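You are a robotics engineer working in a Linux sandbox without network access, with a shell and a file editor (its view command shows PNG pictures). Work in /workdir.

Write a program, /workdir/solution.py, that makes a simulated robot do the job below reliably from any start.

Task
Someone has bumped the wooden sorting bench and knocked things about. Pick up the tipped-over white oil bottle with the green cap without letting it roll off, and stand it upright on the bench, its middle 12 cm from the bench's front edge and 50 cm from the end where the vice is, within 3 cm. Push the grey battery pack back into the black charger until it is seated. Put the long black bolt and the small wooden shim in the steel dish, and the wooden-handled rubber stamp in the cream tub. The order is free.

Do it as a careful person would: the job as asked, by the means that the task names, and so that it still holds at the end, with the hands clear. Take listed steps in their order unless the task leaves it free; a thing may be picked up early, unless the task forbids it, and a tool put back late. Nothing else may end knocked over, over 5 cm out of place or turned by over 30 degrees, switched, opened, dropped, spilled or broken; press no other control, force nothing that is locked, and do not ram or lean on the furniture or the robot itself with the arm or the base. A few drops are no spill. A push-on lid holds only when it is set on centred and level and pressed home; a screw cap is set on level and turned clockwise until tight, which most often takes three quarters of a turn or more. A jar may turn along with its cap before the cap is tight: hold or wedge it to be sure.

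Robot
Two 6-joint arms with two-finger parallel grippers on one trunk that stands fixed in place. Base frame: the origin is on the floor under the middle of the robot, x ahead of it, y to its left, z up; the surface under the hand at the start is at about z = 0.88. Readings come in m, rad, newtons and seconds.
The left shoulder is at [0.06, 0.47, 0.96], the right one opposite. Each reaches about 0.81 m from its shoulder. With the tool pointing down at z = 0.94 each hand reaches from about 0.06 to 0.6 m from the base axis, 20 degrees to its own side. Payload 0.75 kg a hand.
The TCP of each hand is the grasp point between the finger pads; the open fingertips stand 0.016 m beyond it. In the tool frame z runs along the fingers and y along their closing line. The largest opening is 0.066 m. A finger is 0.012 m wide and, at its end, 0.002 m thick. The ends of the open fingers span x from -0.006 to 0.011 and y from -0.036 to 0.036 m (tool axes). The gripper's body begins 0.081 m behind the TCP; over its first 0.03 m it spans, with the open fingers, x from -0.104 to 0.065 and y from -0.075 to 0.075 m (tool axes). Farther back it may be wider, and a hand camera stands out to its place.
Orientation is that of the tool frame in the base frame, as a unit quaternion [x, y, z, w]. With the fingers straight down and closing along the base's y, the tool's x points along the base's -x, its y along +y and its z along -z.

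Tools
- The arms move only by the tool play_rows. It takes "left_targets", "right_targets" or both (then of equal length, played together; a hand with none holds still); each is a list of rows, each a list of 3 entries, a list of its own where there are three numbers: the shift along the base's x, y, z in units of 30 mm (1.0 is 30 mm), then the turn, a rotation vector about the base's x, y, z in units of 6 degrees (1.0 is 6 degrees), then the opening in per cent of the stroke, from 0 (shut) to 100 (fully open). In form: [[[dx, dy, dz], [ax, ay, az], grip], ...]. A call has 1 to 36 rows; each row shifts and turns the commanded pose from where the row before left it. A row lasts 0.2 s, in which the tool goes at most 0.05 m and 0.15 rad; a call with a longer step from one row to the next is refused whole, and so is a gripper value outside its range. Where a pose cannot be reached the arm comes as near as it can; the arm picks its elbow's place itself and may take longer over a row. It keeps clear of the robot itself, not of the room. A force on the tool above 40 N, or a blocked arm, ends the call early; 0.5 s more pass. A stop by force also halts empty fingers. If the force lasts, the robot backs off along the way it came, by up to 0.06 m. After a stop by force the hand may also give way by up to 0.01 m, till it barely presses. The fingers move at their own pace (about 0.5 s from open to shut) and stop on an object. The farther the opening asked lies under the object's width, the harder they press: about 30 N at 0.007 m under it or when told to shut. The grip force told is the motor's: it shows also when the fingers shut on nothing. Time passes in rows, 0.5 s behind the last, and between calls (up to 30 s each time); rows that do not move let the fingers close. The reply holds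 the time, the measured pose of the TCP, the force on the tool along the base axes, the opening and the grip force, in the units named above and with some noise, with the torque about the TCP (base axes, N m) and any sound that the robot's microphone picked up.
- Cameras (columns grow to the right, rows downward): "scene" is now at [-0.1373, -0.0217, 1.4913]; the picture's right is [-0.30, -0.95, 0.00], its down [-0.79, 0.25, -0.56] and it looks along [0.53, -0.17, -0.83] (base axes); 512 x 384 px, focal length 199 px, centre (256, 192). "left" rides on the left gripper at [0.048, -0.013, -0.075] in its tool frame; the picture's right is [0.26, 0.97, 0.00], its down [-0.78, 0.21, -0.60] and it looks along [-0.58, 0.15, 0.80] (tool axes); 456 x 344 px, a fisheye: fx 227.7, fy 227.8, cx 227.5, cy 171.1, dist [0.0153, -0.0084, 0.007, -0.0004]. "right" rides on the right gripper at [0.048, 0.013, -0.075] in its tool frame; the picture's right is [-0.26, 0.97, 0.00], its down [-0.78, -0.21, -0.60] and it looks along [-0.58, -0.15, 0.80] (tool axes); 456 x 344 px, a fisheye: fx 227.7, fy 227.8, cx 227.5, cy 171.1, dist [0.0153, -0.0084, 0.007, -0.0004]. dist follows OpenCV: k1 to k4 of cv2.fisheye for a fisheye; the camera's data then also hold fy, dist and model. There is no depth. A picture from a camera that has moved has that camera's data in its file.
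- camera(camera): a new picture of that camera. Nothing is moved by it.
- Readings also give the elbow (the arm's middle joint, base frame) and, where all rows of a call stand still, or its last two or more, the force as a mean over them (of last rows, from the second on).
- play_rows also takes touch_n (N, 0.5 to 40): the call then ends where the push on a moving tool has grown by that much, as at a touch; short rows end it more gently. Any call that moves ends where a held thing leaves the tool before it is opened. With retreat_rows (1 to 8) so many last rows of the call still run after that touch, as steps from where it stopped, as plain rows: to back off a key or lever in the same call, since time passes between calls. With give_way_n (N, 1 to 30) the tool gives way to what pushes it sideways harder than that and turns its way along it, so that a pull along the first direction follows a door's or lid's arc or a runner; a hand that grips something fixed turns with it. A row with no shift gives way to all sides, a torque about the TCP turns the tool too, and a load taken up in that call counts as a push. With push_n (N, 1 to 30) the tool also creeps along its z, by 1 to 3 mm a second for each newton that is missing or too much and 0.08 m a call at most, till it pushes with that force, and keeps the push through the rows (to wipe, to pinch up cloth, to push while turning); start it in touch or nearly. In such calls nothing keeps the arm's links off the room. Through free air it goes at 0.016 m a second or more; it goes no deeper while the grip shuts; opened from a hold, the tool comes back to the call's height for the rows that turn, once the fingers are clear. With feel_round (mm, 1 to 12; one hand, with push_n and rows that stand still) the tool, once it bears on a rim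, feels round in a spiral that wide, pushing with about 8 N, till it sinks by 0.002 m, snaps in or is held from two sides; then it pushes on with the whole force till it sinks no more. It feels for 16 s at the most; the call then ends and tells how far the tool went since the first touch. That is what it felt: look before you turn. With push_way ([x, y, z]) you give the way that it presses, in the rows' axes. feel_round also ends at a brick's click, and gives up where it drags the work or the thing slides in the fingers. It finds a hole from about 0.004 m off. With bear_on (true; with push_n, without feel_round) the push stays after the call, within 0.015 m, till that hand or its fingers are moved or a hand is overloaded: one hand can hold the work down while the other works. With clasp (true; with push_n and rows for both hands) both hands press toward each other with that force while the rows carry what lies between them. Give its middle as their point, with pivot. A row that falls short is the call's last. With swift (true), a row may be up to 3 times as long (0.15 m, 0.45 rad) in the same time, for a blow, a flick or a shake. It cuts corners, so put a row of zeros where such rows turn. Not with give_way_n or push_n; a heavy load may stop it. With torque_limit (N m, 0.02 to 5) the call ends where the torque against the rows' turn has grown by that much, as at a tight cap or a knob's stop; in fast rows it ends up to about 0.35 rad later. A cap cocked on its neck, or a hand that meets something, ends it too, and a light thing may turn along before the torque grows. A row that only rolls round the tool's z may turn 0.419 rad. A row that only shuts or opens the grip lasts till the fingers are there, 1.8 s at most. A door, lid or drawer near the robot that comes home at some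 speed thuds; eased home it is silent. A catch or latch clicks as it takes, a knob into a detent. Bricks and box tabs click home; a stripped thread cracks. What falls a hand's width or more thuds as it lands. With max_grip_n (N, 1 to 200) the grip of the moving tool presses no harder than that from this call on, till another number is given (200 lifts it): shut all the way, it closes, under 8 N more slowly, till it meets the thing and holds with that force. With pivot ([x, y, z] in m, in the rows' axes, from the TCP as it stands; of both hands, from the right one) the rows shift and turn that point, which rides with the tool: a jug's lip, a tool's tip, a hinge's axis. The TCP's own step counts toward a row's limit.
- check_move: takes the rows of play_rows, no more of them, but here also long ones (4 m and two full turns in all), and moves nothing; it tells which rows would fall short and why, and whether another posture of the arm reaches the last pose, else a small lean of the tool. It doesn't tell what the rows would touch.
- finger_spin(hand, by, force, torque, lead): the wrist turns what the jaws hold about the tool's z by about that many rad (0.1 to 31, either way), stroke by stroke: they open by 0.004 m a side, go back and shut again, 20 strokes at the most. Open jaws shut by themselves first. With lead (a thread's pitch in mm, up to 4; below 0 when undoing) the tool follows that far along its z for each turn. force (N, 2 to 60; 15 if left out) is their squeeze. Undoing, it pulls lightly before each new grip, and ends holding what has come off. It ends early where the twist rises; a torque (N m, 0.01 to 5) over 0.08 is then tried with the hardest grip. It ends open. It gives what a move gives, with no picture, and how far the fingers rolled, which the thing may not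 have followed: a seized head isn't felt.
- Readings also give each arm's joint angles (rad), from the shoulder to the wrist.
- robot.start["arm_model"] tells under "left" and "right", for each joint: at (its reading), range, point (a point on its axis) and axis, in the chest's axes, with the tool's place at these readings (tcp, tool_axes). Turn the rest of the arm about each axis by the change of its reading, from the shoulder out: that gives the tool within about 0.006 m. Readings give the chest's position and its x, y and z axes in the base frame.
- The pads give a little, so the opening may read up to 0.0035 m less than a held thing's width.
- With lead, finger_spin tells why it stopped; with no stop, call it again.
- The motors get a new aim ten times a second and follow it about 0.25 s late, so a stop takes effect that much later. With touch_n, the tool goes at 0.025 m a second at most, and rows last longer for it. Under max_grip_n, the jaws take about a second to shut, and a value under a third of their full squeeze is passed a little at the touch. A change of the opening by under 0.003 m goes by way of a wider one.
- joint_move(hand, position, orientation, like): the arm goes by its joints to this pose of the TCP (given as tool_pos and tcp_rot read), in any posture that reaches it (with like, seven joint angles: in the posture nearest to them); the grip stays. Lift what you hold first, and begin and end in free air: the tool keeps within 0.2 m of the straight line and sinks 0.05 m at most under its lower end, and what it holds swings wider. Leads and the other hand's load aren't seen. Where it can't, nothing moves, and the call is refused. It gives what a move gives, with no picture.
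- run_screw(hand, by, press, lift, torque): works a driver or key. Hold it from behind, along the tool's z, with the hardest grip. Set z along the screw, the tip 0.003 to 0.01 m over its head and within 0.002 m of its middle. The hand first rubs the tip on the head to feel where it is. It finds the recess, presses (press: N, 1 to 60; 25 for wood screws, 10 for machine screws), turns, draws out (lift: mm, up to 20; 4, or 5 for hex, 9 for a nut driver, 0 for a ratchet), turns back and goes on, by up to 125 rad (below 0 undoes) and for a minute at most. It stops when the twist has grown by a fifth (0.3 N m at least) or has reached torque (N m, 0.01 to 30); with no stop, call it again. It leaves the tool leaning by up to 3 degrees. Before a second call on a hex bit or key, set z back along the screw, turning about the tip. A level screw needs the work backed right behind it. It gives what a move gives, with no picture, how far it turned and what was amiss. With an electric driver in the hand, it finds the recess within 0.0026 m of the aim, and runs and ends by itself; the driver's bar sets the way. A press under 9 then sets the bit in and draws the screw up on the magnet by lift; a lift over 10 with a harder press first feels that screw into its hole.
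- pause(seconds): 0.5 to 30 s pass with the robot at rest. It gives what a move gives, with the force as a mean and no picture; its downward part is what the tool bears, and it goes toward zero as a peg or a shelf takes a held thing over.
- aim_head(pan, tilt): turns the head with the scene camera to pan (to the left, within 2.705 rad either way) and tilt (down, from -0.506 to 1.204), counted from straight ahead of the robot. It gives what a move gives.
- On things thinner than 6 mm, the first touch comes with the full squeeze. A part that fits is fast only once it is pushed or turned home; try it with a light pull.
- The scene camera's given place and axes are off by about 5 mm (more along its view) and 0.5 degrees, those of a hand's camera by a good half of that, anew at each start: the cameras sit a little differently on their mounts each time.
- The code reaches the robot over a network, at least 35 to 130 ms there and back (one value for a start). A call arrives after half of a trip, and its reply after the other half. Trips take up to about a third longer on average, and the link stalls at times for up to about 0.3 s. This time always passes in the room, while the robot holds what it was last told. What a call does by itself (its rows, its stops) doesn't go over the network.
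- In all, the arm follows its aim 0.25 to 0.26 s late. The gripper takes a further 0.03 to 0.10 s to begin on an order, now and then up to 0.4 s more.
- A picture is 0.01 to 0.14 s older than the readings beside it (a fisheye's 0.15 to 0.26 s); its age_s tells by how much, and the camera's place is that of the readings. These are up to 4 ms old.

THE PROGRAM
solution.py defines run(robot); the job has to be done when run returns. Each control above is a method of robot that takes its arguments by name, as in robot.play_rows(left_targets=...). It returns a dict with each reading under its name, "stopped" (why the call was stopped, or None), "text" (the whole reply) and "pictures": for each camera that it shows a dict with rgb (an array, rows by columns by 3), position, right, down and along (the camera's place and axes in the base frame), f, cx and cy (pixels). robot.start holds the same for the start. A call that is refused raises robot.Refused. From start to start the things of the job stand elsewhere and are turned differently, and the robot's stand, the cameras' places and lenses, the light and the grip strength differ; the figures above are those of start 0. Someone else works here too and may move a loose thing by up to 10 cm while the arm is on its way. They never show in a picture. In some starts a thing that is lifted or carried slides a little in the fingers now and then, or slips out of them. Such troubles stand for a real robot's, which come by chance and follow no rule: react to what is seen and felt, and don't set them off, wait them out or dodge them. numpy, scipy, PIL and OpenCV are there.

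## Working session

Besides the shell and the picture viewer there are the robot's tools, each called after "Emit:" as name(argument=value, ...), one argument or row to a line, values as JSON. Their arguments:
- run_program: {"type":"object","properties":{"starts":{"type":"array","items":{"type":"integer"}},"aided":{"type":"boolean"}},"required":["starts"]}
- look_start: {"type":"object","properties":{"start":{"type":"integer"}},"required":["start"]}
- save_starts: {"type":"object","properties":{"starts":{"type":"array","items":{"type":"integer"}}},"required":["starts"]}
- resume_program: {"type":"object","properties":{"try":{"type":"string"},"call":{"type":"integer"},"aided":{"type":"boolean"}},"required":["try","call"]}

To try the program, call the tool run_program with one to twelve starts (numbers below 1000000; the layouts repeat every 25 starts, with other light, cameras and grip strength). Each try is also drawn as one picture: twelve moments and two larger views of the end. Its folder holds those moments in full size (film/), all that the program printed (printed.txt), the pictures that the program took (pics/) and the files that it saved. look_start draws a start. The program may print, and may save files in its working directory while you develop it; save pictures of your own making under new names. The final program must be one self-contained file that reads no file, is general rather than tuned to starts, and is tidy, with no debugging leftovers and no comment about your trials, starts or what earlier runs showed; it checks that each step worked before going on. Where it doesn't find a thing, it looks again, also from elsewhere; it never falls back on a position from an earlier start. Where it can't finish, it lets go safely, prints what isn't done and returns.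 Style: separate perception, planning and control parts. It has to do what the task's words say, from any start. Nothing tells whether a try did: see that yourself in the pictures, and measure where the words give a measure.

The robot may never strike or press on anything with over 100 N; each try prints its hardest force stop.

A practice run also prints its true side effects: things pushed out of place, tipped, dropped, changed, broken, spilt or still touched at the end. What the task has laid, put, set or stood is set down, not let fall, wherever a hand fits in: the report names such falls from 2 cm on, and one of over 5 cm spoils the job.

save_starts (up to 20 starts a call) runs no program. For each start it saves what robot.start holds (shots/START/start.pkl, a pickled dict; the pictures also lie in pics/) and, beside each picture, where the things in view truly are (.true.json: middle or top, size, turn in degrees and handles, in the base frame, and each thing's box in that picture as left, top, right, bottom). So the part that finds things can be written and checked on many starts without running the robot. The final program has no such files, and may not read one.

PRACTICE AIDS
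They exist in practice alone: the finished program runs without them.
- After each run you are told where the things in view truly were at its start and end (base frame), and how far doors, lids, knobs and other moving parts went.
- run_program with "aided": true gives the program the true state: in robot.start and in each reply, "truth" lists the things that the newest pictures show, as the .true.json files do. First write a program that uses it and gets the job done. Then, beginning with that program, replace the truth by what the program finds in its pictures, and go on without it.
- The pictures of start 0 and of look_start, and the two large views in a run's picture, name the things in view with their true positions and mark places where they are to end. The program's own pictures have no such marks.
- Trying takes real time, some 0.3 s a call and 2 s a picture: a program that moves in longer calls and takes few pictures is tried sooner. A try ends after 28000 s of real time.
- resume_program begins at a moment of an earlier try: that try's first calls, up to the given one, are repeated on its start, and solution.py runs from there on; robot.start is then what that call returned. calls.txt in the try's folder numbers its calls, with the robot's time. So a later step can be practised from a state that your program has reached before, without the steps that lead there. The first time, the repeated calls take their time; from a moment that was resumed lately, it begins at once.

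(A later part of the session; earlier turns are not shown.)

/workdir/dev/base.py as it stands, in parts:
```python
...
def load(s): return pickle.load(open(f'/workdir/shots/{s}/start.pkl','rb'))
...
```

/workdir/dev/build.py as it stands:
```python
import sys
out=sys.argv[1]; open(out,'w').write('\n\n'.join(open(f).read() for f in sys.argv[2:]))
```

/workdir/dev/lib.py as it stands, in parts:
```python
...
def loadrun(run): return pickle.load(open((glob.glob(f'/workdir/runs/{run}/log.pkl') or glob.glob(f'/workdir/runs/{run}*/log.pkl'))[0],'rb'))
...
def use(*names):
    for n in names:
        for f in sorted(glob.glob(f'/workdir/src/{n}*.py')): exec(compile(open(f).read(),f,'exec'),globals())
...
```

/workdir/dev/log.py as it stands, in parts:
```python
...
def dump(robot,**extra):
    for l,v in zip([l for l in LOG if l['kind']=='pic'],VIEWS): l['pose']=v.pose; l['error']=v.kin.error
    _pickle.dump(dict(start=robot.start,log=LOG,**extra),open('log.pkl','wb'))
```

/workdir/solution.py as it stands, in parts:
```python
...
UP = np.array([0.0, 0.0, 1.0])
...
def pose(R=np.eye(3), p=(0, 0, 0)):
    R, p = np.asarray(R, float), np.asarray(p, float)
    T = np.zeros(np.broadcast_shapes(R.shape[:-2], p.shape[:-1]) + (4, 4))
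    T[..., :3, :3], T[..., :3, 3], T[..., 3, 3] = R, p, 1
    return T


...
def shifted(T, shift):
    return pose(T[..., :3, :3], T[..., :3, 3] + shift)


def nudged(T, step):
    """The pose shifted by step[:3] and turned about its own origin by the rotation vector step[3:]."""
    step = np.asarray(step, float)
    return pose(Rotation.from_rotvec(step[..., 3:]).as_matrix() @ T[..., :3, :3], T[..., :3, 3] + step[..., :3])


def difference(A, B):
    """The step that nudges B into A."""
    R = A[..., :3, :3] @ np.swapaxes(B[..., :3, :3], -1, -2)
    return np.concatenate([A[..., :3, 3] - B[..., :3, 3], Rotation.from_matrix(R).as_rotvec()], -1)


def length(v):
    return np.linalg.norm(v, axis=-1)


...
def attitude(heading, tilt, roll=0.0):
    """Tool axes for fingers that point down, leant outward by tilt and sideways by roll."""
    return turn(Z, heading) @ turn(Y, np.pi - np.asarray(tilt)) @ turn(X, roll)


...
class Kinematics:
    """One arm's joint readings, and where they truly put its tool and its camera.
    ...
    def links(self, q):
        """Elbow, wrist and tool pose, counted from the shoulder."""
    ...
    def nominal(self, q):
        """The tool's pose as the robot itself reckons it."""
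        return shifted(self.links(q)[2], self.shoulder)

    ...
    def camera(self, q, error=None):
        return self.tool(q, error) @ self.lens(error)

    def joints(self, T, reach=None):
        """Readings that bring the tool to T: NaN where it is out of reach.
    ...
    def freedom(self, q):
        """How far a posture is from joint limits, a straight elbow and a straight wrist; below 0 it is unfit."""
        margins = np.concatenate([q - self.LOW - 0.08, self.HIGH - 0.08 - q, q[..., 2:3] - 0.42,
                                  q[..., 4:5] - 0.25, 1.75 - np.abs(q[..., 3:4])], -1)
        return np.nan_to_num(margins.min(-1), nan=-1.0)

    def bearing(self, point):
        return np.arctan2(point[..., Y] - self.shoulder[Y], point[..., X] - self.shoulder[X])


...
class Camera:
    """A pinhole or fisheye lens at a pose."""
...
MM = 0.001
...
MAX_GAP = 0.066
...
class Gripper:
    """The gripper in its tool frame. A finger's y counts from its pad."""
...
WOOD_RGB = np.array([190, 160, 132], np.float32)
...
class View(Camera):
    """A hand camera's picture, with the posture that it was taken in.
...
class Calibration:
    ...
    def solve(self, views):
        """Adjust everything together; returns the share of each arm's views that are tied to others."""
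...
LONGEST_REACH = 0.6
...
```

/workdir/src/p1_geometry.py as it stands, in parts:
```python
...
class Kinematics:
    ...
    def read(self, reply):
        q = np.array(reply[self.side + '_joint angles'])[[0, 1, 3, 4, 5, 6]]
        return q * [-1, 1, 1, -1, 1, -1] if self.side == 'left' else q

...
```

```bash
cd /workdir && cat > tmp/x.py <<'E'
exec(open('/workdir/dev/lib.py').read())
im=np.full((6*150,3*600,3),255,np.uint8); cols=[(255,0,0),(0,160,0),(0,0,255),(200,120,0),(0,180,180),(160,0,200)]
amp=[.8,2.2,1.4,.8,.8,.8]
for s in range(3):
    O=pickle.load(open(f'runs/008_start{s}/log.pkl','rb'))
    for n,(h,r) in enumerate(O):
        a=np.degrees(r[:,:6]-r[-1,:6]); q=np.degrees(r[:,6:12]-r[:,6:12].mean(0))
        lag=a-q; print(s,h,n%3,'half band',(lag[26:30].mean(0)-lag[14:18].mean(0))/2,'creep',q[-1]-q[-2],'F',r[29,12:],r[17,12:])
        for j in range(6):
            P=np.c_[s*600+(n//3)*300+150+a[:,j]/amp[j]*120,j*150+75-q[:,j]/amp[j]*70].astype(np.int32); cv2.polylines(im,[P],False,cols[n%3],1,cv2.LINE_AA)
cv2.imwrite('tmp/a.png',im)
E
python3 tmp/x.py
```

```text
0 right 0 half band [0.12 0.9  0.33 0.08 0.17 0.23] creep [ 0.   -0.11 -0.17  0.    0.    0.  ] F [-1.9 -1.2  0.3] [-0.3  1.  -5.2]
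0 right 1 half band [0.15 1.26 0.2  0.12 0.16 0.18] creep [-0.11  0.   -0.11  0.   -0.11  0.  ] F [3.3 3.5 7.3] [ 1.6  3.4 -5.3]
0 right 2 half band [ 0.07  1.69 -0.71  0.21  0.49 -0.12] creep [-0.06 -0.06  0.    0.   -0.23  0.  ] F [5.9 4.1 7.6] [12.6 14.8  1.8]
0 left 0 half band [0.13 0.99 0.31 0.09 0.13 0.21] creep [-0.11 -0.23 -0.06  0.11  0.   -0.11] F [ 0.9 -0.6  5.7] [ 0.1  0.3 -7.5]
0 left 1 half band [0.07 1.31 0.14 0.2  0.28 0.03] creep [-0.06 -0.11  0.    0.    0.    0.  ] F [ 0.3 -0.5  2.7] [ 5.6 -5.5 -3.3]
0 left 2 half band [ 0.08  1.61 -0.68  0.24  0.53 -0.02] creep [ 0.   -0.06 -0.17  0.11  0.    0.  ] F [ 3.3 -4.6  6. ] [ 4.3 -4.7 -4.8]
1 right 0 half band [0.18 0.98 0.2  0.11 0.12 0.32] creep [ 0.   -0.29 -0.17 -0.11  0.    0.  ] F [ 0.5 -0.6  5.3] [ 2.4  0.6 -4.9]
1 right 1 half band [ 0.09  1.36  0.01  0.16  0.23 -0.07] creep [ 0.   -0.11  0.    0.    0.    0.  ] F [ 0.3 -1.5  3.7] [ 4.   7.3 -4.3]
1 right 2 half band [ 0.1   1.63 -0.58  0.2   0.43 -0.05] creep [-0.06  0.   -0.23  0.    0.    0.  ] F [-10.4 -14.3  -3.5] [15.6 18.3  5. ]
1 left 0 half band [-0.02  0.93  0.38  0.26  0.15  0.05] creep [ 0.    0.   -0.11  0.    0.    0.  ] F [-0.2 -1.7  6.2] [ 1.8  0.  -5.1]
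1 left 1 half band [0.09 1.31 0.08 0.08 0.13 0.19] creep [ 0.   -0.11  0.    0.    0.    0.  ] F [-0.2 -0.4  3.7] [ 7.7 -9.7 -0.2]
1 left 2 half band [ 0.15  1.58 -0.7   0.31  0.36  0.09] creep [ 0.    0.   -0.11  0.    0.    0.  ] F [ 5.1 -5.6  7.1] [ 23.5 -26.1   9.7]
2 right 0 half band [0.08 0.78 0.46 0.13 0.09 0.23] creep [-0.11 -0.11 -0.11  0.    0.   -0.06] F [ 0.1 -0.7  3.2] [-1.   1.1 -8.5]
2 right 1 half band [ 0.17  1.27 -0.02  0.03  0.25  0.13] creep [ 0.    0.   -0.34  0.    0.06  0.  ] F [1.2 0.4 5.2] [ 8.3 11.   1.3]
2 right 2 half band [ 0.09  1.68 -0.83  0.31  0.58 -0.11] creep [ 0.   -0.06 -0.06  0.    0.    0.  ] F [-16.5 -19.6  -6.8] [23.7 27.8 10.4]
2 left 0 half band [0.13 0.79 0.57 0.01 0.04 0.23] creep [ 0.   -0.11 -0.06  0.   -0.11  0.  ] F [ 1.2 -1.3  6. ] [ 0.2  0.  -8.3]
2 left 1 half band [0.16 1.3  0.15 0.06 0.12 0.23] creep [-0.11 -0.11 -0.06  0.   -0.23  0.  ] F [ 1.7 -2.3  6.3] [ 1.5 -0.7 -6.5]
2 left 2 half band [ 0.07  1.66 -0.91  0.34  0.56 -0.12] creep [-0.06  0.    0.    0.    0.   -0.11] F [-19.2  20.1  -7.6] [ 11.9 -13.9   0.1]
```

View /workdir/tmp/a.png

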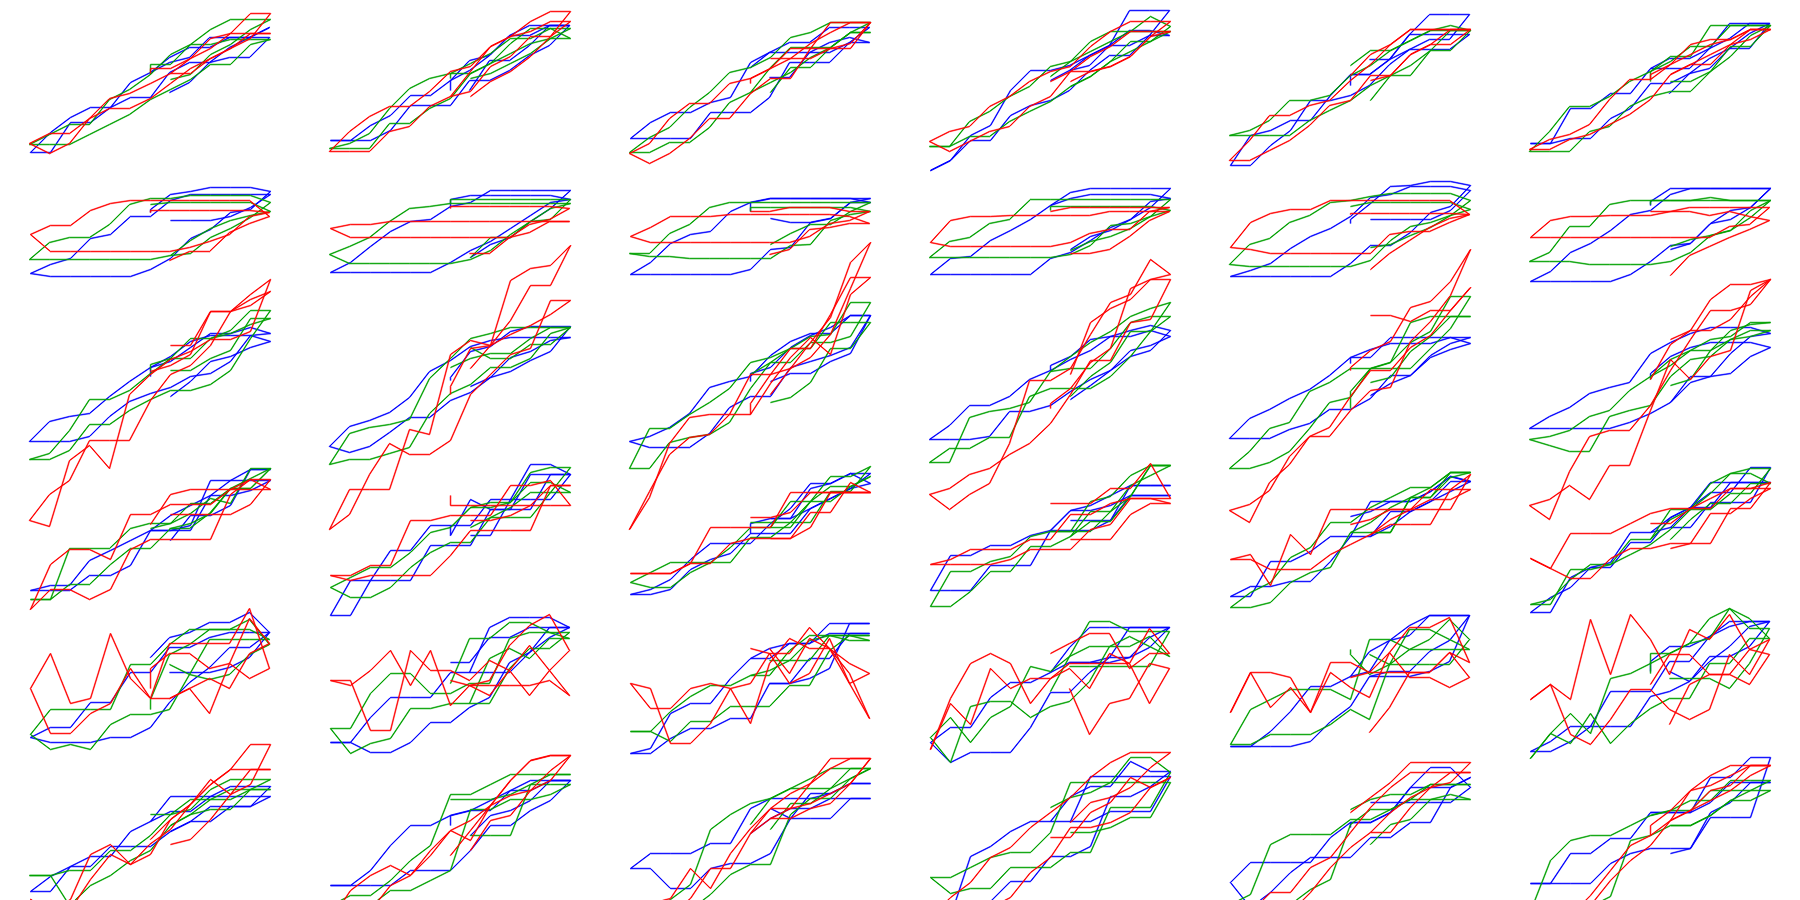

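```bash
cd /workdir && cat > src/p5_control.py <<'E'
# ======================================================================================
# Control
# ======================================================================================


class Setback(Exception):
    """A step cannot go on as planned; the message tells what was seen or felt."""


class Arm:
    """Moves one arm along paths of joint readings, works its fingers and takes its pictures.

    Friction leaves each joint a dead band round its aim, and weight shifts that band. The arm keeps an estimate
    of the aim, leads each joint by half the band in the way that it is to turn, and corrects from the readings.
    """

    ROW_SHIFT, ROW_TURN, ROWS_PER_CALL = 0.03, np.radians(6), 36
    SAG = np.array([0, 1.1, 1.1, 0, 0, 0])

    def __init__(self, robot, side):
        self.robot, self.side = robot, side
        self.kin = Kinematics(side, robot.start)
        self.lens = Camera(robot.start['pictures'][side], np.eye(4))
        self.wood_rgb = WOOD_RGB
        self.opening = MAX_GAP
        self.correction = np.zeros(6)
        self._note(robot.start)
        self.aim = self.q.copy()

    def _note(self, reply):
        self.reply = reply
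        self.q = self.kin.read(reply)
        self.gap = reply[self.side + '_finger_gap']

    @property
    def tool(self):
        return nudged(self.kin.tool(self.q), self.correction)

    def _band(self, q):
        """Half the width of each joint's dead band."""
        elbow, wrist, tool = self.kin.links(q)
        hand = (wrist + tool[:3, 3])[:2] / 2
        return np.radians([0.12, 0.07 + 2.6 * length(hand), 1.2 * length(hand - elbow[:2]), 0.12, 0.14, 0.2])

    def play(self, steps, **options):
        """Play steps of the commanded pose; returns why the robot stopped, or None."""
        grip = float(np.clip(100 * self.opening / MAX_GAP, 0, 100))
        rows = [[(s[:3] / self.ROW_SHIFT).tolist(), (s[3:] / self.ROW_TURN).tolist(), grip] for s in steps]
        for i in range(0, len(rows), self.ROWS_PER_CALL):
            self._note(self.robot.play_rows(**{self.side + '_targets': rows[i:i + self.ROWS_PER_CALL]}, **options))
            if self.reply['stopped']:
                break
        return self.reply['stopped']

    def _timed(self, path, pace):
        """The path cut into rows that start and end gently and go at most pace each."""
        places = self.kin.nominal(path)
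        steps = difference(places[1:], places[:-1])
        cost = np.max([length(steps[:, :3]), 0.3 * length(steps[:, 3:]), 0.4 * np.abs(np.diff(path[:, 2]))], 0)
        way = np.r_[0, np.cumsum(cost + 1e-9)]
        count = int(way[-1] / pace) + 1
        speed = np.minimum(np.minimum(np.arange(count + 2), np.arange(count + 2)[::-1]) + 1, 2) if count > 2 \
            else np.ones(count)
        marks = np.r_[0, np.cumsum(speed)] / speed.sum() * way[-1]
        return np.stack([np.interp(marks, way, joint) for joint in path.T], -1)

    def follow(self, path, pace=0.03, contact=False, **options):
        """Go along a path of joint readings. With contact the arm is expected to be held up on the way."""
        before = self.q
        path = self._timed(np.vstack([before, path]), pace)
        lead = np.clip((self.aim - before) / self._band(before) + self.SAG, -1, 1)
        aims = [self.aim]
        for a, b in zip(path, path[1:]):
            lead = np.clip(lead + (b - a) / 0.001, -1, 1)
            goal = b + (lead - self.SAG) * self._band(b)
            step = difference(self.kin.nominal(goal), self.kin.nominal(aims[-1]))
            parts = int(max(length(step[:3]) / 0.045, length(step[3:]) / 0.135)) + 1
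            aims += list(np.linspace(aims[-1], goal, parts + 1)[1:])
        places = self.kin.nominal(np.array(aims + aims[-1:]))
        stopped = self.play(difference(places[1:], places[:-1]), **options)
        self.aim, band = aims[-1], self._band(self.q)
        if stopped:
            self.aim = self.q.copy()
        elif not contact:
            went = (np.abs(lead) > 0.99) & ((np.abs(self.q - before) > 0.003) | (np.ptp(path, axis=0) > 0.03))
            middle = self.q - self.SAG * band
            self.aim = np.where(went, middle + lead * band, np.clip(self.aim, middle - band, middle + band))
        return stopped

    def glide(self, goal, pace=0.012, **options):
        """Bring the tool to a pose along a straight line."""
        step = difference(goal, self.tool)
        line = nudged(self.kin.tool(self.q), np.linspace(0, 1, 9)[1:, None] * step)
        path = self.kin.joints(line, LONGEST_REACH)
        if self.kin.freedom(path).min() < min(-0.08, self.kin.freedom(self.q)):
            raise Setback('the arm cannot reach there')
        stopped = self.follow(path, pace, **options)
        if stopped:
            raise Setback('the arm stopped: ' + stopped)

    def settle(self, goal, point=Gripper.PAD, tolerance=0.8 * MM, tries=5):
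        """Close in on a nearby pose, minding a point of the tool most; returns how far that point is off.

        The shoulder sticks hardest, so the other joints do it wherever that leans the tool only a little.
        """
        offset, weights = pose(p=point), np.array([1 / 0.3 / MM] * 3 + [1 / 0.01] * 3)
        for attempt in range(tries + 1):
            miss = difference(goal @ offset, self.tool @ offset)
            if attempt == tries or length(miss[:3]) < tolerance and length(miss[3:]) < 0.025:
                return length(miss[:3])
            here = self.kin.tool(self.q) @ offset
            slope = difference(self.kin.tool(self.q + 1e-5 * np.eye(6)) @ offset, here).T / 1e-5
            step = np.linalg.lstsq(slope * weights[:, None] * [1, 0, 1, 1, 1, 1], miss * weights, rcond=1e-6)[0]
            if length(miss[3:] - slope[3:] @ step) > 0.02:
                step = np.linalg.solve(slope, miss)
            stopped = self.follow([self.q + step], 0.012)
            if stopped:
                raise Setback('the arm stopped: ' + stopped)

    def set_opening(self, opening, **options):
        self.opening = opening
        self.play(np.zeros((1, 6)), **options)

    def picture(self):
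        picture = self.robot.camera(camera=self.side)['pictures'][self.side]
        view = View(picture, self.kin, self.q, max(self.gap, 0), self.wood_rgb)
        self.wood_rgb = 0.7 * self.wood_rgb + 0.3 * view.wood_rgb
        return view
E
cat > dev/ex7.py <<'E'
def run(robot):
    import pickle
    out=[]; rng=np.random.default_rng(1)
    for h in ('right','left'):
        a=Arm(robot,h); k=a.kin; s=k.sign; n=0
        while n<10:
            p=np.array([rng.uniform(.3,.58),s*rng.uniform(-.1,.4),1.03]); T=pose(attitude(k.bearing(p)+rng.uniform(-.8,.8),rng.uniform(0,.7)),p)
            g=k.joints(shifted(T,UP*.06))
            if k.freedom(g)<.05 or (n>3 and g[2]>.95): continue
            n+=1; st=a.follow(np.linspace(a.q,g,20),.035); r=[g[2],difference(a.tool,shifted(T,UP*.06))[:3]*1e3]
            try:
                for dz in (.02,0):
                    G=shifted(T,UP*dz); a.glide(G); r.append(difference(a.tool,G)[:3]*1e3); hist=[]
                    for i in range(5):
                        e=a.settle(G,tries=1); hist.append(e*1e3)
                        if e<.0008: break
                    r.append(np.array(hist+[np.degrees(length(difference(a.tool,G)[3:]))]))
                a.glide(shifted(T,UP*.06))
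            except Setback as e: r.append(str(e))
            out.append((st,r))
        a.follow(np.linspace(a.q,k.joints(pose(attitude(s*.9,0),[.2,.66*s,1.16])),20),.04)
    pickle.dump(out,open('log.pkl','wb'))
E
python3 dev/build.py solution.py src/p0* src/p1* src/p2* src/p3* src/p4* src/p5* dev/ex7.py
```

```text
(no output)
```

Emit:
run_program(
  starts=[0,2],
  aided=true,
)

```text
start 0: the program ran to its end; ended at 331 s after 206 calls; force stops 0; side effects: none; picture: runs/009_start0/film.png
truly, at the start (base frame, m): battery charger middle [0.589, -0.253, 0.904], turned -64.0 degrees; roller bolt middle [0.382, -0.055, 0.884], turned -90.0 degrees; steel parts dish middle [0.605, -0.074, 0.901], turned 6.0 degrees; wooden shim middle [0.3, -0.17, 0.89], turned 29.0 degrees; silicone oil bottle middle [0.344, -0.437, 0.902], turned 2.0 degrees; side bench top top [0.538, -0.52, 0.88], turned -90.0 degrees; rubber stamp middle [0.35, -0.32, 0.919], turned -90.0 degrees; empty plastic tub middle [0.397, 0.108, 0.91], turned 145.0 degrees; lid middle [0.344, -0.494, 0.902], turned 2.0 degrees; vice jaw middle [0.233, 0.22, 0.95], slid to -0.0 (shut 0.0, open 0.08); parts scale middle [0.55, -0.5, 0.889], turned -90.0 degrees; vice screw bar middle [0.158, 0.22, 0.926], turned to -0.0 degrees (shut 0.0, open 200.0); spare battery pack middle [0.29, -0.07, 0.907], turned -90.0 degrees; ink pad middle [0.31, -0.68, 0.888], turned -90.0 degrees; battery charger plug middle [0.727, -0.25, 0.942], turned -90.0 degrees
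truly, at the end (base frame, m): battery charger middle [0.589, -0.253, 0.904], turned -64.0 degrees; roller bolt middle [0.382, -0.055, 0.884], turned -90.0 degrees; steel parts dish middle [0.605, -0.074, 0.901], turned 6.0 degrees; wooden shim middle [0.3, -0.17, 0.89], turned 29.0 degrees; silicone oil bottle middle [0.344, -0.437, 0.902], turned 2.0 degrees; side bench top top [0.538, -0.52, 0.88], turned -90.0 degrees; rubber stamp middle [0.35, -0.32, 0.919], turned -90.0 degrees; empty plastic tub middle [0.397, 0.108, 0.91], turned 145.0 degrees; ink pad middle [0.31, -0.68, 0.888], turned -90.0 degrees; lid middle [0.344, -0.494, 0.902], turned 2.0 degrees; motor test switch middle [0.43, -0.8, 0.951], turned to 0.0 degrees (shut 0.0, open 60.0); parts scale tare button middle [0.464, -0.555, 0.899], slid to -0.0 (shut 0.0, open 0.002)
truly, parts that move: vice jaw slides from 0 (shut) to 80 (open) mm: -0 at the start, -0 to -0 on the way, -0 at the end; vice screw bar turns from 0 (shut) to 200 (open) degrees: -0 at the start, -0 to -0 on the way, -0 at the end; left side bench drawer slides from 0 (shut) to 385 (open) mm: 0 at the start, 0 to 0 on the way, 0 at the end; second right small parts cabinet drawer slides from 0 (shut) to 125 (open) mm: 0 at the start, 0 to 0 on the way, 0 at the end; top right small parts cabinet drawer slides from 0 (shut) to 125 (open) mm: 0 at the start, 0 to 0 on the way, 0 at the end; third right small parts cabinet drawer slides from 0 (shut) to 125 (open) mm: 0 at the start, 0 to 0 on the way, 0 at the end; second third small parts cabinet drawer slides from 0 (shut) to 125 (open) mm: 0 at the start, 0 to 0 on the way, 0 at the end; top third small parts cabinet drawer slides from 0 (shut) to 125 (open) mm: 0 at the start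, 0 to 0 on the way, 0 at the end

start 2: the program ran to its end; ended at 343 s after 221 calls; force stops 0; side effects: none; picture: runs/009_start2/film.png
truly, at the start (base frame, m): battery charger middle [0.53, -0.196, 0.904], turned -69.0 degrees; roller bolt middle [0.432, -0.005, 0.884], turned -90.0 degrees; steel parts dish middle [0.579, -0.03, 0.901], turned -93.0 degrees; wooden shim middle [0.295, -0.232, 0.89], turned 89.0 degrees; silicone oil bottle middle [0.394, -0.387, 0.902], turned 2.0 degrees; side bench top top [0.588, -0.47, 0.88], turned -90.0 degrees; rubber stamp middle [0.4, -0.27, 0.919], turned -90.0 degrees; empty plastic tub middle [0.489, 0.131, 0.91], turned 144.0 degrees; vice jaw middle [0.283, 0.27, 0.95], slid to -0.0 (shut 0.0, open 0.08); spare battery pack middle [0.34, -0.02, 0.907], turned -90.0 degrees; vice screw bar middle [0.208, 0.27, 0.926], turned to -0.0 degrees (shut 0.0, open 200.0); lid middle [0.394, -0.444, 0.902], turned 2.0 degrees
truly, at the end (base frame, m): battery charger middle [0.53, -0.196, 0.904], turned -69.0 degrees; roller bolt middle [0.432, -0.005, 0.884], turned -90.0 degrees; steel parts dish middle [0.579, -0.03, 0.901], turned -93.0 degrees; wooden shim middle [0.295, -0.232, 0.89], turned 89.0 degrees; silicone oil bottle middle [0.394, -0.387, 0.902], turned 2.0 degrees; side bench top top [0.588, -0.47, 0.88], turned -90.0 degrees; rubber stamp middle [0.4, -0.27, 0.919], turned -90.0 degrees; empty plastic tub middle [0.489, 0.131, 0.91], turned 144.0 degrees; ink pad middle [0.36, -0.63, 0.888], turned -90.0 degrees; motor test switch middle [0.48, -0.75, 0.951], turned to 0.0 degrees (shut 0.0, open 60.0); lid middle [0.394, -0.444, 0.902], turned 2.0 degrees;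 parts scale tare button middle [0.514, -0.505, 0.899], slid to -0.0 (shut 0.0, open 0.002); vice jaw middle [0.283, 0.27, 0.95], slid to -0.0 (shut 0.0, open 0.08)
truly, parts that move: vice jaw slides from 0 (shut) to 80 (open) mm: -0 at the start, -0 to -0 on the way, -0 at the end; vice screw bar turns from 0 (shut) to 200 (open) degrees: -0 at the start, -0 to -0 on the way, -0 at the end; motor test switch turns from 0 (shut) to 60 (open) degrees: 0 at the start, 0 to 0 on the way, 0 at the end; left side bench drawer slides from 0 (shut) to 385 (open) mm: 0 at the start, 0 to 0 on the way, 0 at the end; second right small parts cabinet drawer slides from 0 (shut) to 125 (open) mm: 0 at the start, 0 to 0 on the way, 0 at the end; top right small parts cabinet drawer slides from 0 (shut) to 125 (open) mm: 0 at the start, 0 to 0 on the way, 0 at the end; third right small parts cabinet drawer slides from 0 (shut) to 125 (open) mm: 0 at the start, 0 to 0 on the way, 0 at the end; second second small parts cabinet drawer slides from 0 (shut) to 125 (open) mm: 0 at the start, 0 to 0 on the way, 0 at the end
```

```bash
cd /workdir && cat > tmp/x.py <<'E'
exec(open('/workdir/dev/lib.py').read()); np.set_printoptions(precision=1)
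for f in sorted(glob.glob('runs/%s*/log.pkl'%sys.argv[1])):
    for st,r in pickle.load(open(f,'rb')): print(st or '','%.2f'%r[0],*r[1:])
E
python3 tmp/x.py 009
```

```text
 1.83 [-2.5  0.1  7.7] [ 0.9  0.1 -1.2] [2.2 1.2 1.7 0.4 1. ] [-0.2 -0.2 -0.1] [0.3 0.2]
 1.12 [ 1.9  1.8 -4.4] [-0.9 -2.   5.1] [5.3 1.8 1.1 1.3 1.1 0.6] [-1.   0.7  5.9] [1.6 0.5 0.6]
 1.66 [0.1 0.9 3.2] [-1.1 -0.1 -1.5] [2.2 1.1 0.7 0.3] [-0.7 -0.4  1.9] [1.2 1.7 1.5 1.1 1.  0.2]
 1.14 [ 0.4 -0.9  0.1] [-1.8 -0.4  4.8] [1.5 0.6 1. ] [ 1.7  0.1 -6.9] [1.  1.6 6.4 1.  1.2 1.1]
 0.87 [-0.6  0.4  0.3] [ 0.  -2.3  8.3] [2.4 2.9 1.5 0.2 1.1] [ -0.6   2.2 -12.4] [10.6  1.7  3.1  4.6 10.2  0.8]
 0.85 [-1.   0.6  7.7] [ 0.  -1.5 -0.3] [0.4 0.4] [0.2 1.2 4. ] [0.7 0.5]
 0.65 [-2.1  0.9  0.2] [-0.8 -0.8  7. ] [0.9 0.7 0.4] [ 0.5  0.6 -1.5] [3.4 1.4 1.1 0.8 1.  0.4]
 0.95 [ 0.3 -0.5  4.7] [-0.4 -1.2  2.7] [1.  0.5 0.7] [ 0.6  0.2 -3.7] [2.1 2.  1.1 2.4 1.4 1.2]
 0.92 [ 1.4 -0.6 -0.2] [-2.  -1.6  5.9] [5.4 1.3 0.7 1. ] [-0.4  0.7  6.7] [0.5 0.6]
 0.90 [ 1.6  0.5 -0.4] [-1.9 -2.   7.5] [5.2 1.3 1.6 1.  1.1 0.7] [ 0.2 -0.1  3.8] [1.2 0.3 0.5]
 0.75 [-0.8 -1.4  0.3] [-0.6  0.4  7.2] [1.3 1.1 2.  1.  1.1 1. ] [ 3.2  0.9 -4.8] [4.4 3.3 0.8 0.7 1. ]
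 1.57 [-1.4 -0.5  6.2] [ 1.  -0.6 -3.4] [0.8 0.8] [0.3 0.2 2. ] [1.5 0.9 1.1 0.5 0.6]
 0.98 [ 0.6 -2.2 -3.5] [-0.8  0.8  6.7] [1.2 2.1 1.8 2.  0.5 0.9] [ 0.2  1.2 -4.9] [1.8 1.5 1.6 0.5 1. ]
 1.90 [-0.9  2.   3.6] [ 0.8 -1.2 -0.3] [1.1 0.9 1.5 1.2 0.8 0.9] [-0.3 -0.3  1.4] [0.7 0.3]
 0.83 [-0.3  1.3 -2.3] [ 0.2 -0.3  5.6] [2.2 3.  2.4 1.6 2.9 0.7] [-0.2 -1.4 -6. ] [2.3 2.1 2.5 1.4 3.4 1.2]
 0.76 [1.5 0.3 1.1] [-0.1  1.4  4.2] [0.8 0.3] [-0.4 -0.5  1.1] [1.9 1.5 0.8 0.5 0.4]
 0.94 [-2.1  0.   6.7] [ 0.1 -0.6  2.4] [0.8 0.4 0.3] [-1.1 -0.8 -0.4] [1.5 1.7 1.7 0.8 1.4 0.3]
 0.51 [-1.5  0.8 -1.8] [-0.2  0.8  6.3] [0.6 0.3] [-0.3  0.5  1.4] [2.1 1.5 2.5 2.2 3.  0.3]
 0.58 [-1.9 -0.2  7.2] [ 0.8  1.3 -1.2] [2.6 1.4 2.3 0.5 0.3] [ 0.7 -1.4  1.3] [0.8 0.2]
 0.82 [-0.1  1.1  5.4] [-0.5 -0.6  0.2] [0.8 0.3] [ 0.  -0.2  0.4] [0.5 0.2]
 1.83 [-3.1 -0.6  9.6] [ 2.1  0.3 -3.5] [3.2 1.6 0.7 0.9] [ 0.7  0.6 -4.8] [2.2 1.4 4.3 0.7 1.1]
 1.12 [ 2.8  1.2 -4.7] [-1.5 -0.   7.7] [1.  0.6 1. ] [ 2.3 -0.  -3.2] [2.5 1.1 2.1 0.8 0.8]
 1.66 [-1.5  0.9  4.8] [ 0.  -0.4 -3.1] [1.8 0.7 1.1] [1.1 0.7 6.1] [0.8 0.9]
 1.14 [ 0.9 -0.1 -0.8] [-1.5 -1.7  4.3] [2.  5.5 3.  7.4 1.  1.1] [ 0.3  0.6 -3.9] [2.3 0.8 1.1 0.9 1.4 0.6]
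 0.87 [ 2.6 -0.3 -2.2] [-1.2 -1.  10.7] [2.1 9.3 2.8 1.5 1.3 1.2] [ 1.2 -3.3  9.4] [ 3.1 13.3 10.6  7.3  7.1  0.5]
 0.85 [-0.   0.1 10.9] [ 0.8 -1.3  1.8] [1.  2.7 0.8 0.3] [0.3 1.1 1.1] [3.1 0.8 0.3]
 0.65 [-0.  -0.1 -0.7] [-1.1  0.7  9.8] [1.8 3.4 2.1 1.2 1.6 1. ] [-0.   0.6 -7.1] [2.  1.4 2.8 2.6 2.2 0.8]
 0.95 [-0.6 -0.9  7.7] [-0.1 -0.   0.3] [0.3 0.1] [-0.3  1.3  0.5] [1.9 1.5 0.5 0.1]
 0.92 [-3.   0.4  0.7] [ 0.8 -0.1  7.1] [2.  1.4 2.1 1.2 0.7 0.7] [ 1.2  1.  -8. ] [8.  6.6 2.1 6.9 1.  1.2]
 0.90 [-1.  -2.   9.5] [ 1.3  2.3 -8.5] [7.  2.3 0.9 2.5 0.7 0.9] [ 1.7  0.3 -5.8] [2.4 0.6 0.7]
 0.75 [-0.5  0.7 -1.5] [-0.4 -2.   7.9] [3.3 2.1 1.4 1.9 1.7 0.2] [ 0.6 -1.3  3.4] [1.1 1.9 0.5 0.2]
 1.57 [ 0.1 -1.3  4.9] [-0.8  0.7 -2.7] [1.4 0.9 1.3 1.2 0.8 0.2] [0.5 0.3 2. ] [2.  1.6 1.2 2.7 1.2 0.7]
 0.98 [ 1.8 -0.9 -2.3] [-0.5  1.5  4.7] [1.  0.8 1.8 0.8 1.1] [ 0.9 -1.2 -4. ] [3.3 0.4 1.1]
 1.90 [ 0.  -0.2  3.7] [ 0.7  0.9 -0.6] [0.3 0.7] [-0.1 -0.7 -0.3] [0.8 0.1]
 0.83 [ 0.3 -0.2 -1.9] [-1.9  0.4  6.5] [2.6 2.4 1.8 1.  1.8 0.9] [ 0.4 -1.5 -5.5] [1.1 0.7 0.6]
 0.76 [-2.9  1.6  5.9] [ 2.9 -0.4 -0.3] [1.  1.2 2.1 1.7 1.4 0.3] [ 1.  -0.8 -0.2] [2.  2.3 0.9 1.2 1.6 0.5]
 0.94 [-2.5  1.1  6.9] [ 2.2 -2.6 -4.6] [4.5 1.3 2.  1.9 2.3 1.2] [-0.1 -2.1 -2.8] [2.9 1.  1.2 4.6 8.5 0.8]
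 0.51 [-0.7 -2.3  1.5] [1.2 2.9 4.9] [3.  0.7 0.8] [ 0.2 -1.  -1.5] [1.4 0.8 0.1]
 0.58 [-0.9  2.2  6.6] [ 1.2 -1.7  0.1] [1.8 1.8 1.8 1.4 4.2 0.3] [ 0.4  0.3 -2.1] [1.  0.5 0.1]
 0.82 [0.  1.5 7.3] [ 0.7 -0.3 -1. ] [1.2 2.1 2.  1.6 1.3 0.4] [ 0.3  0.4 -0.6] [0.7 0.3]
```

```bash
cd /workdir && cat > dev/ex8.py <<'E'
def run(robot):
    import pickle
    out=[]; rng=np.random.default_rng(1); h='right'
    a=Arm(robot,h); k=a.kin; C=[k.nominal(a.q)]; play0=a.play
    def rec(tag): r=a.reply; out.append(dict(tag=tag,t=r['t'],q=a.q,C=C[0],F=np.r_[r[h+'_wrist_force'],r[h+'_torque']],p=r[h+'_tool_pos']))
    def play(steps,**o):
        for s in steps: C[0]=nudged(C[0],s)
        st=play0(steps,**o); rec('move' if not st else st); return st
    a.play=play
    def poll(n):
        for i in range(n): a._note(robot.pause(seconds=.6)); rec('poll')
    for T in (pose(attitude(.5,.1),[.42,-.25,1.08]),pose(attitude(.75,.5),[.5,-.05,1.08])):
        a.aim=k.joints(C[0]); a.follow(np.linspace(a.q,k.joints(T),20),.03); poll(4)
        for dz,n in ((-.012,4),(-.005,1),(.01,1),(.012,3),(.005,1),(-.012,3)):
            a.play(np.array([[0,0,dz,0,0,0]]*n+[[0]*6])); poll(5)
        for i in range(70):
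            s=rng.normal(0,1,6)*np.array([.002,.002,.006,.005,.005,.005])*rng.choice([.4,1,2])-0.25*difference(C[0],T)
            a.play(s[None])
    pickle.dump(out,open('log.pkl','wb'))
E
python3 dev/build.py solution.py src/p0* src/p1* src/p2* src/p3* src/p4* src/p5* dev/ex8.py
```

```text
(no output)
```

Emit:
run_program(
  starts=[2],
  aided=true,
)

```text
start 2: the program ran to its end; ended at 206 s after 222 calls; force stops 0; side effects: none; picture: runs/010_start2/film.png
truly, at the start (base frame, m): battery charger middle [0.53, -0.196, 0.904], turned -69.0 degrees; roller bolt middle [0.432, -0.005, 0.884], turned -90.0 degrees; steel parts dish middle [0.579, -0.03, 0.901], turned -93.0 degrees; wooden shim middle [0.295, -0.232, 0.89], turned 89.0 degrees; silicone oil bottle middle [0.394, -0.387, 0.902], turned 2.0 degrees; side bench top top [0.588, -0.47, 0.88], turned -90.0 degrees; rubber stamp middle [0.4, -0.27, 0.919], turned -90.0 degrees; empty plastic tub middle [0.489, 0.131, 0.91], turned 144.0 degrees; vice jaw middle [0.283, 0.27, 0.95], slid to -0.0 (shut 0.0, open 0.08); spare battery pack middle [0.34, -0.02, 0.907], turned -90.0 degrees; vice screw bar middle [0.208, 0.27, 0.926], turned to -0.0 degrees (shut 0.0, open 200.0); lid middle [0.394, -0.444, 0.902], turned 2.0 degrees
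truly, at the end (base frame, m): battery charger middle [0.53, -0.196, 0.904], turned -69.0 degrees; roller bolt middle [0.432, -0.005, 0.884], turned -90.0 degrees; steel parts dish middle [0.579, -0.03, 0.901], turned -93.0 degrees; wooden shim middle [0.295, -0.232, 0.89], turned 89.0 degrees; silicone oil bottle middle [0.394, -0.387, 0.902], turned 2.0 degrees; rubber stamp middle [0.4, -0.27, 0.919], turned -90.0 degrees; empty plastic tub middle [0.489, 0.131, 0.91], turned 144.0 degrees; spare battery pack middle [0.34, -0.02, 0.907], turned -90.0 degrees; battery charger cord middle [0.688, -0.174, 0.887]; vice jaw middle [0.283, 0.27, 0.95], slid to -0.0 (shut 0.0, open 0.08); left side bench drawer middle [0.508, -0.028, 0.741], slid to 0.0 (shut 0.0, open 0.385); route card middle [0.6, 0.2, 0.881], turned -90.0 degrees; vice screw bar middle [0.208, 0.27, 0.926], turned to -0.0 degrees (shut 0.0, open 200.0); second right small parts cabinet drawer middle [0.808, 0.034, 1.055], slid to 0.0 (shut 0.0, open 0.125); third right small parts cabinet drawer middle [0.808, 0.034, 0.982], slid to 0.0 (shut 0.0, open 0.125); top right small parts cabinet drawer middle [0.808, 0.034, 1.128], slid to 0.0 (shut 0.0, open 0.125)
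truly, parts that move: vice jaw slides from 0 (shut) to 80 (open) mm: -0 at the start, -0 to -0 on the way, -0 at the end; vice screw bar turns from 0 (shut) to 200 (open) degrees: -0 at the start, -0 to -0 on the way, -0 at the end; left side bench drawer slides from 0 (shut) to 385 (open) mm: 0 at the start, 0 to 0 on the way, 0 at the end; second right small parts cabinet drawer slides from 0 (shut) to 125 (open) mm: 0 at the start, 0 to 0 on the way, 0 at the end; top right small parts cabinet drawer slides from 0 (shut) to 125 (open) mm: 0 at the start, 0 to 0 on the way, 0 at the end; third right small parts cabinet drawer slides from 0 (shut) to 125 (open) mm: 0 at the start, 0 to 0 on the way, 0 at the end
```

```bash
cd /workdir && cat > tmp/x.py <<'E'
exec(open('/workdir/dev/lib.py').read()); use('p0','p1')
k=Kinematics('right',pickle.load(open('shots/2/start.pkl','rb'))); O=loadrun('010')
def tau(o):
    J=difference(k.nominal(o['q']+1e-5*np.eye(6)),k.nominal(o['q']))/1e-5; return J@o['F']
n=0
for i,o in enumerate(O):
    if o['tag']=='poll' or (i+1<len(O) and O[i+1]['tag']=='poll'):
        n=0 if o['tag']!='poll' else n+1
        if n in (0,1,2,5) and i>60: print(o['tag'],'%.1f'%o['t'],(difference(k.nominal(o['q']),o['C'])[:3]*1e3).round(1),'C z %.0f'%(o['C'][2,3]*1e3),np.degrees(o['q']-k.joints(o['C'])),tau(o)[:3])
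E
python3 tmp/x.py
```

```text
move 105.6 [-1.9 -3.2 -3.9] C z 1087 [-0.43 -0.86  2.06  1.04 -0.44 -0.2 ] [-1.12  4.45  7.54]
poll 106.7 [-1.6 -2.9 -4.3] C z 1087 [-0.43 -0.75  1.94  1.04 -0.44 -0.2 ] [-0.45  3.51  6.74]
poll 107.9 [-1.2 -2.6 -3.7] C z 1087 [-0.43 -0.75  1.89  1.04 -0.55 -0.2 ] [-0.19  3.34  6.37]
move 111.8 [  1.   -0.6 -22.8] C z 1039 [-0.43  1.65  0.81  1.08 -0.15 -0.44] [-0.23 -2.58 -7.36]
poll 112.9 [  0.1   0.2 -23.2] C z 1039 [-0.32  1.65  0.86  1.08 -0.15 -0.44] [-0.4  -1.52 -5.75]
poll 114.0 [  0.2   0.3 -21.8] C z 1039 [-0.32  1.53  0.86  1.08 -0.27 -0.44] [-0.45 -1.18 -5.06]
poll 117.5 [ -0.1   0.  -21.4] C z 1039 [-0.32  1.42  0.98  1.08 -0.27 -0.44] [-0.14 -1.16 -4.41]
move 118.4 [  0.3   0.3 -21.1] C z 1034 [-0.32  1.56  0.69  1.08 -0.18 -0.45] [-0.42 -2.42 -7.15]
poll 119.6 [  0.    0.1 -21.9] C z 1034 [-0.32  1.56  0.81  1.08 -0.18 -0.45] [-0.61 -1.68 -6.29]
poll 120.7 [ -0.    0.1 -21.3] C z 1034 [-0.32  1.5   0.81  1.08 -0.18 -0.45] [-0.17 -1.71 -6.05]
poll 124.2 [ -0.2  -0.1 -20.4] C z 1034 [-0.32  1.39  0.86  1.08 -0.18 -0.45] [-0.42 -0.29 -4.24]
move 125.2 [ -0.9  -0.7 -22.2] C z 1044 [-0.32  1.07  1.72  1.07 -0.61 -0.43] [-0.53  4.71  4.95]
poll 126.3 [ -0.8  -0.6 -21.8] C z 1044 [-0.32  1.07  1.67  1.07 -0.61 -0.43] [-0.23  3.2   2.68]
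poll 127.4 [ -0.5  -0.4 -21.1] C z 1044 [-0.32  1.07  1.55  1.07 -0.61 -0.43] [-0.1   3.12  2.28]
poll 130.9 [ -0.4  -0.3 -19.1] C z 1044 [-0.32  0.96  1.44  1.07 -0.61 -0.43] [-0.6   2.49  1.49]
move 132.2 [-1.4 -1.1 -3.9] C z 1080 [-0.32 -0.48  1.47  1.04 -0.52 -0.22] [0.32 4.89 8.36]
poll 133.4 [-1.4 -1.1 -3.2] C z 1080 [-0.32 -0.48  1.35  1.04 -0.46 -0.22] [0.08 4.93 7.76]
poll 134.5 [-1.4 -1.  -2.8] C z 1080 [-0.32 -0.48  1.3   1.04 -0.46 -0.22] [0.25 3.22 6.16]
poll 138.0 [-1.  -0.7 -3.3] C z 1080 [-0.32 -0.37  1.18  1.04 -0.46 -0.22] [0.04 1.96 4.52]
move 138.9 [-1.5 -1.2 -3.6] C z 1085 [-0.32 -0.47  1.39  1.04 -0.39 -0.21] [0.77 4.47 7.93]
poll 140.1 [-1.5 -1.2 -3.6] C z 1085 [-0.32 -0.47  1.39  1.04 -0.39 -0.21] [0.52 4.27 7.32]
poll 141.2 [-1.4 -1.  -2.9] C z 1085 [-0.32 -0.47  1.27  1.04 -0.39 -0.21] [0.65 3.69 6.52]
poll 144.7 [-0.9 -0.6 -2.6] C z 1085 [-0.32 -0.36  1.05  1.04 -0.39 -0.21] [-0.52  2.75  4.8 ]
move 146.0 [  0.6   0.7 -23.9] C z 1049 [-0.32  1.66  0.98  1.07 -0.35 -0.41] [ 0.27 -2.7  -7.59]
poll 147.2 [  0.6   0.7 -23.9] C z 1049 [-0.32  1.66  0.98  1.07 -0.35 -0.41] [ 0.06 -2.32 -6.85]
poll 148.3 [  0.4   0.5 -23.1] C z 1049 [-0.32  1.55  1.04  1.07 -0.35 -0.41] [ 0.25 -1.27 -6.01]
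poll 151.7 [  0.1   0.2 -22.6] C z 1049 [-0.32  1.44  1.15  1.07 -0.35 -0.41] [-0.25 -0.76 -4.59]
```

```bash
cd /workdir && cat > tmp/x.py <<'E'
exec(open('/workdir/dev/lib.py').read()); use('p0','p1')
from scipy.optimize import least_squares
k=Kinematics('right',pickle.load(open('shots/2/start.pkl','rb'))); O=loadrun('010')
Q=np.array([o['q'] for o in O]); C=np.array([o['C'] for o in O]); t=np.array([o['t'] for o in O]); N=len(O)
J=np.array([difference(k.nominal(q+1e-5*np.eye(6)),k.nominal(q))/1e-5 for q in Q]); TAU=np.einsum('nij,nj->ni',J,[o['F'] for o in O])
starts=[i for i in range(N) if i==0 or length(difference(C[i],C[i-1])[:3])>.08]; print(starts,N)
im=np.full((6*160,1800,3),255,np.uint8)
for g,(a,b) in enumerate(((starts[0]+1,starts[1]-1),(starts[-1]+1,N))):
    def model(p):
        qc=np.degrees(k.joints(shifted(C[a:b],p[:3]*1e-3),.6058)); sag,band,creep=p[3:9],p[9:15],p[15:21]; q=np.degrees(Q[a:b]); prev=q[:-1]; c=qc[1:]+sag
        x=np.clip(prev,c-band,c+band); x=x+(c-x)*creep*np.diff(t[a:b])[:,None]; return q[1:]-x,qc,c
    r=least_squares(lambda p:np.r_[model(p)[0].ravel(),p[:3]*.01],np.r_[0,0,0,np.degrees(np.median(Q[a:b]-k.joints(C[a:b]),0)),.1,1,.4,.1,.1,.1,[.03]*6],loss='soft_l1',f_scale=.1)
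    res,qc,c=model(r.x); print('off',r.x[:3],'sag',r.x[3:9],'band',r.x[9:15],'creep',r.x[15:],'\n res',res.std(0),'pos',(np.einsum('nij,ni->nj',J[a+1:b],np.radians(res))[:,:3]*1e3).std(0))
    q=np.degrees(Q[a+1:b])
    for j in range(6):
        A=np.c_[(c-q)[:,j],np.ones(len(q))]; co=np.linalg.lstsq(A,TAU[a+1:b,j],rcond=None)[0]; print('  tau',j,co,(TAU[a+1:b,j]-A@co).std().round(2))
        sc=70/np.abs(c[:,j]-q[:,j].mean()).max()
        for y,col in ((c[:,j],(0,0,255)),(q[:,j],(0,0,0)),(q[:,j]-res[:,j],(0,200,0))): cv2.polylines(im,[np.c_[g*900+np.arange(len(y))*8,j*160+80-(y-q[:,j].mean())*sc].astype(np.int32)],False,col,1,cv2.LINE_AA)
cv2.imwrite('tmp/a.png',im)
E
python3 tmp/x.py
```

```text
[0, 111] 222
off [  1.5  -18.51   8.43] sag [ 1.87  1.66  0.12  0.61 -1.11  1.88] band [0.24 0.98 0.62 0.13 0.28 0.36] creep [0.11 0.03 0.14 0.03 0.04 0.15] 
 res [0.07 0.07 0.17 0.08 0.16 0.1 ] pos [0.37 0.45 0.82]
  tau 0 [-1.11  0.06] 0.25
  tau 1 [0.32 0.52] 1.79
  tau 2 [-7.48  0.63] 1.72
  tau 3 [0.05 0.04] 0.14
  tau 4 [4.5  0.25] 1.52
  tau 5 [-0.09  0.01] 0.03
off [-0.67 -1.08 -0.64] sag [-0.34  1.03  0.39  1.05 -0.08 -0.54] band [0.18 1.26 0.68 0.5  0.29 0.35] creep [0.11 0.04 0.16 0.75 0.02 0.07] 
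 res [0.06 0.19 0.42 0.11 0.29 0.13] pos [0.52 0.51 1.74]
  tau 0 [-1.77 -0.08] 0.35
  tau 1 [2.3  0.98] 2.4
  tau 2 [-5.38 -0.02] 4.89
  tau 3 [ 0.06 -0.01] 0.13
  tau 4 [ 4.45 -0.36] 4.67
  tau 5 [-0.06  0.  ] 0.03
```

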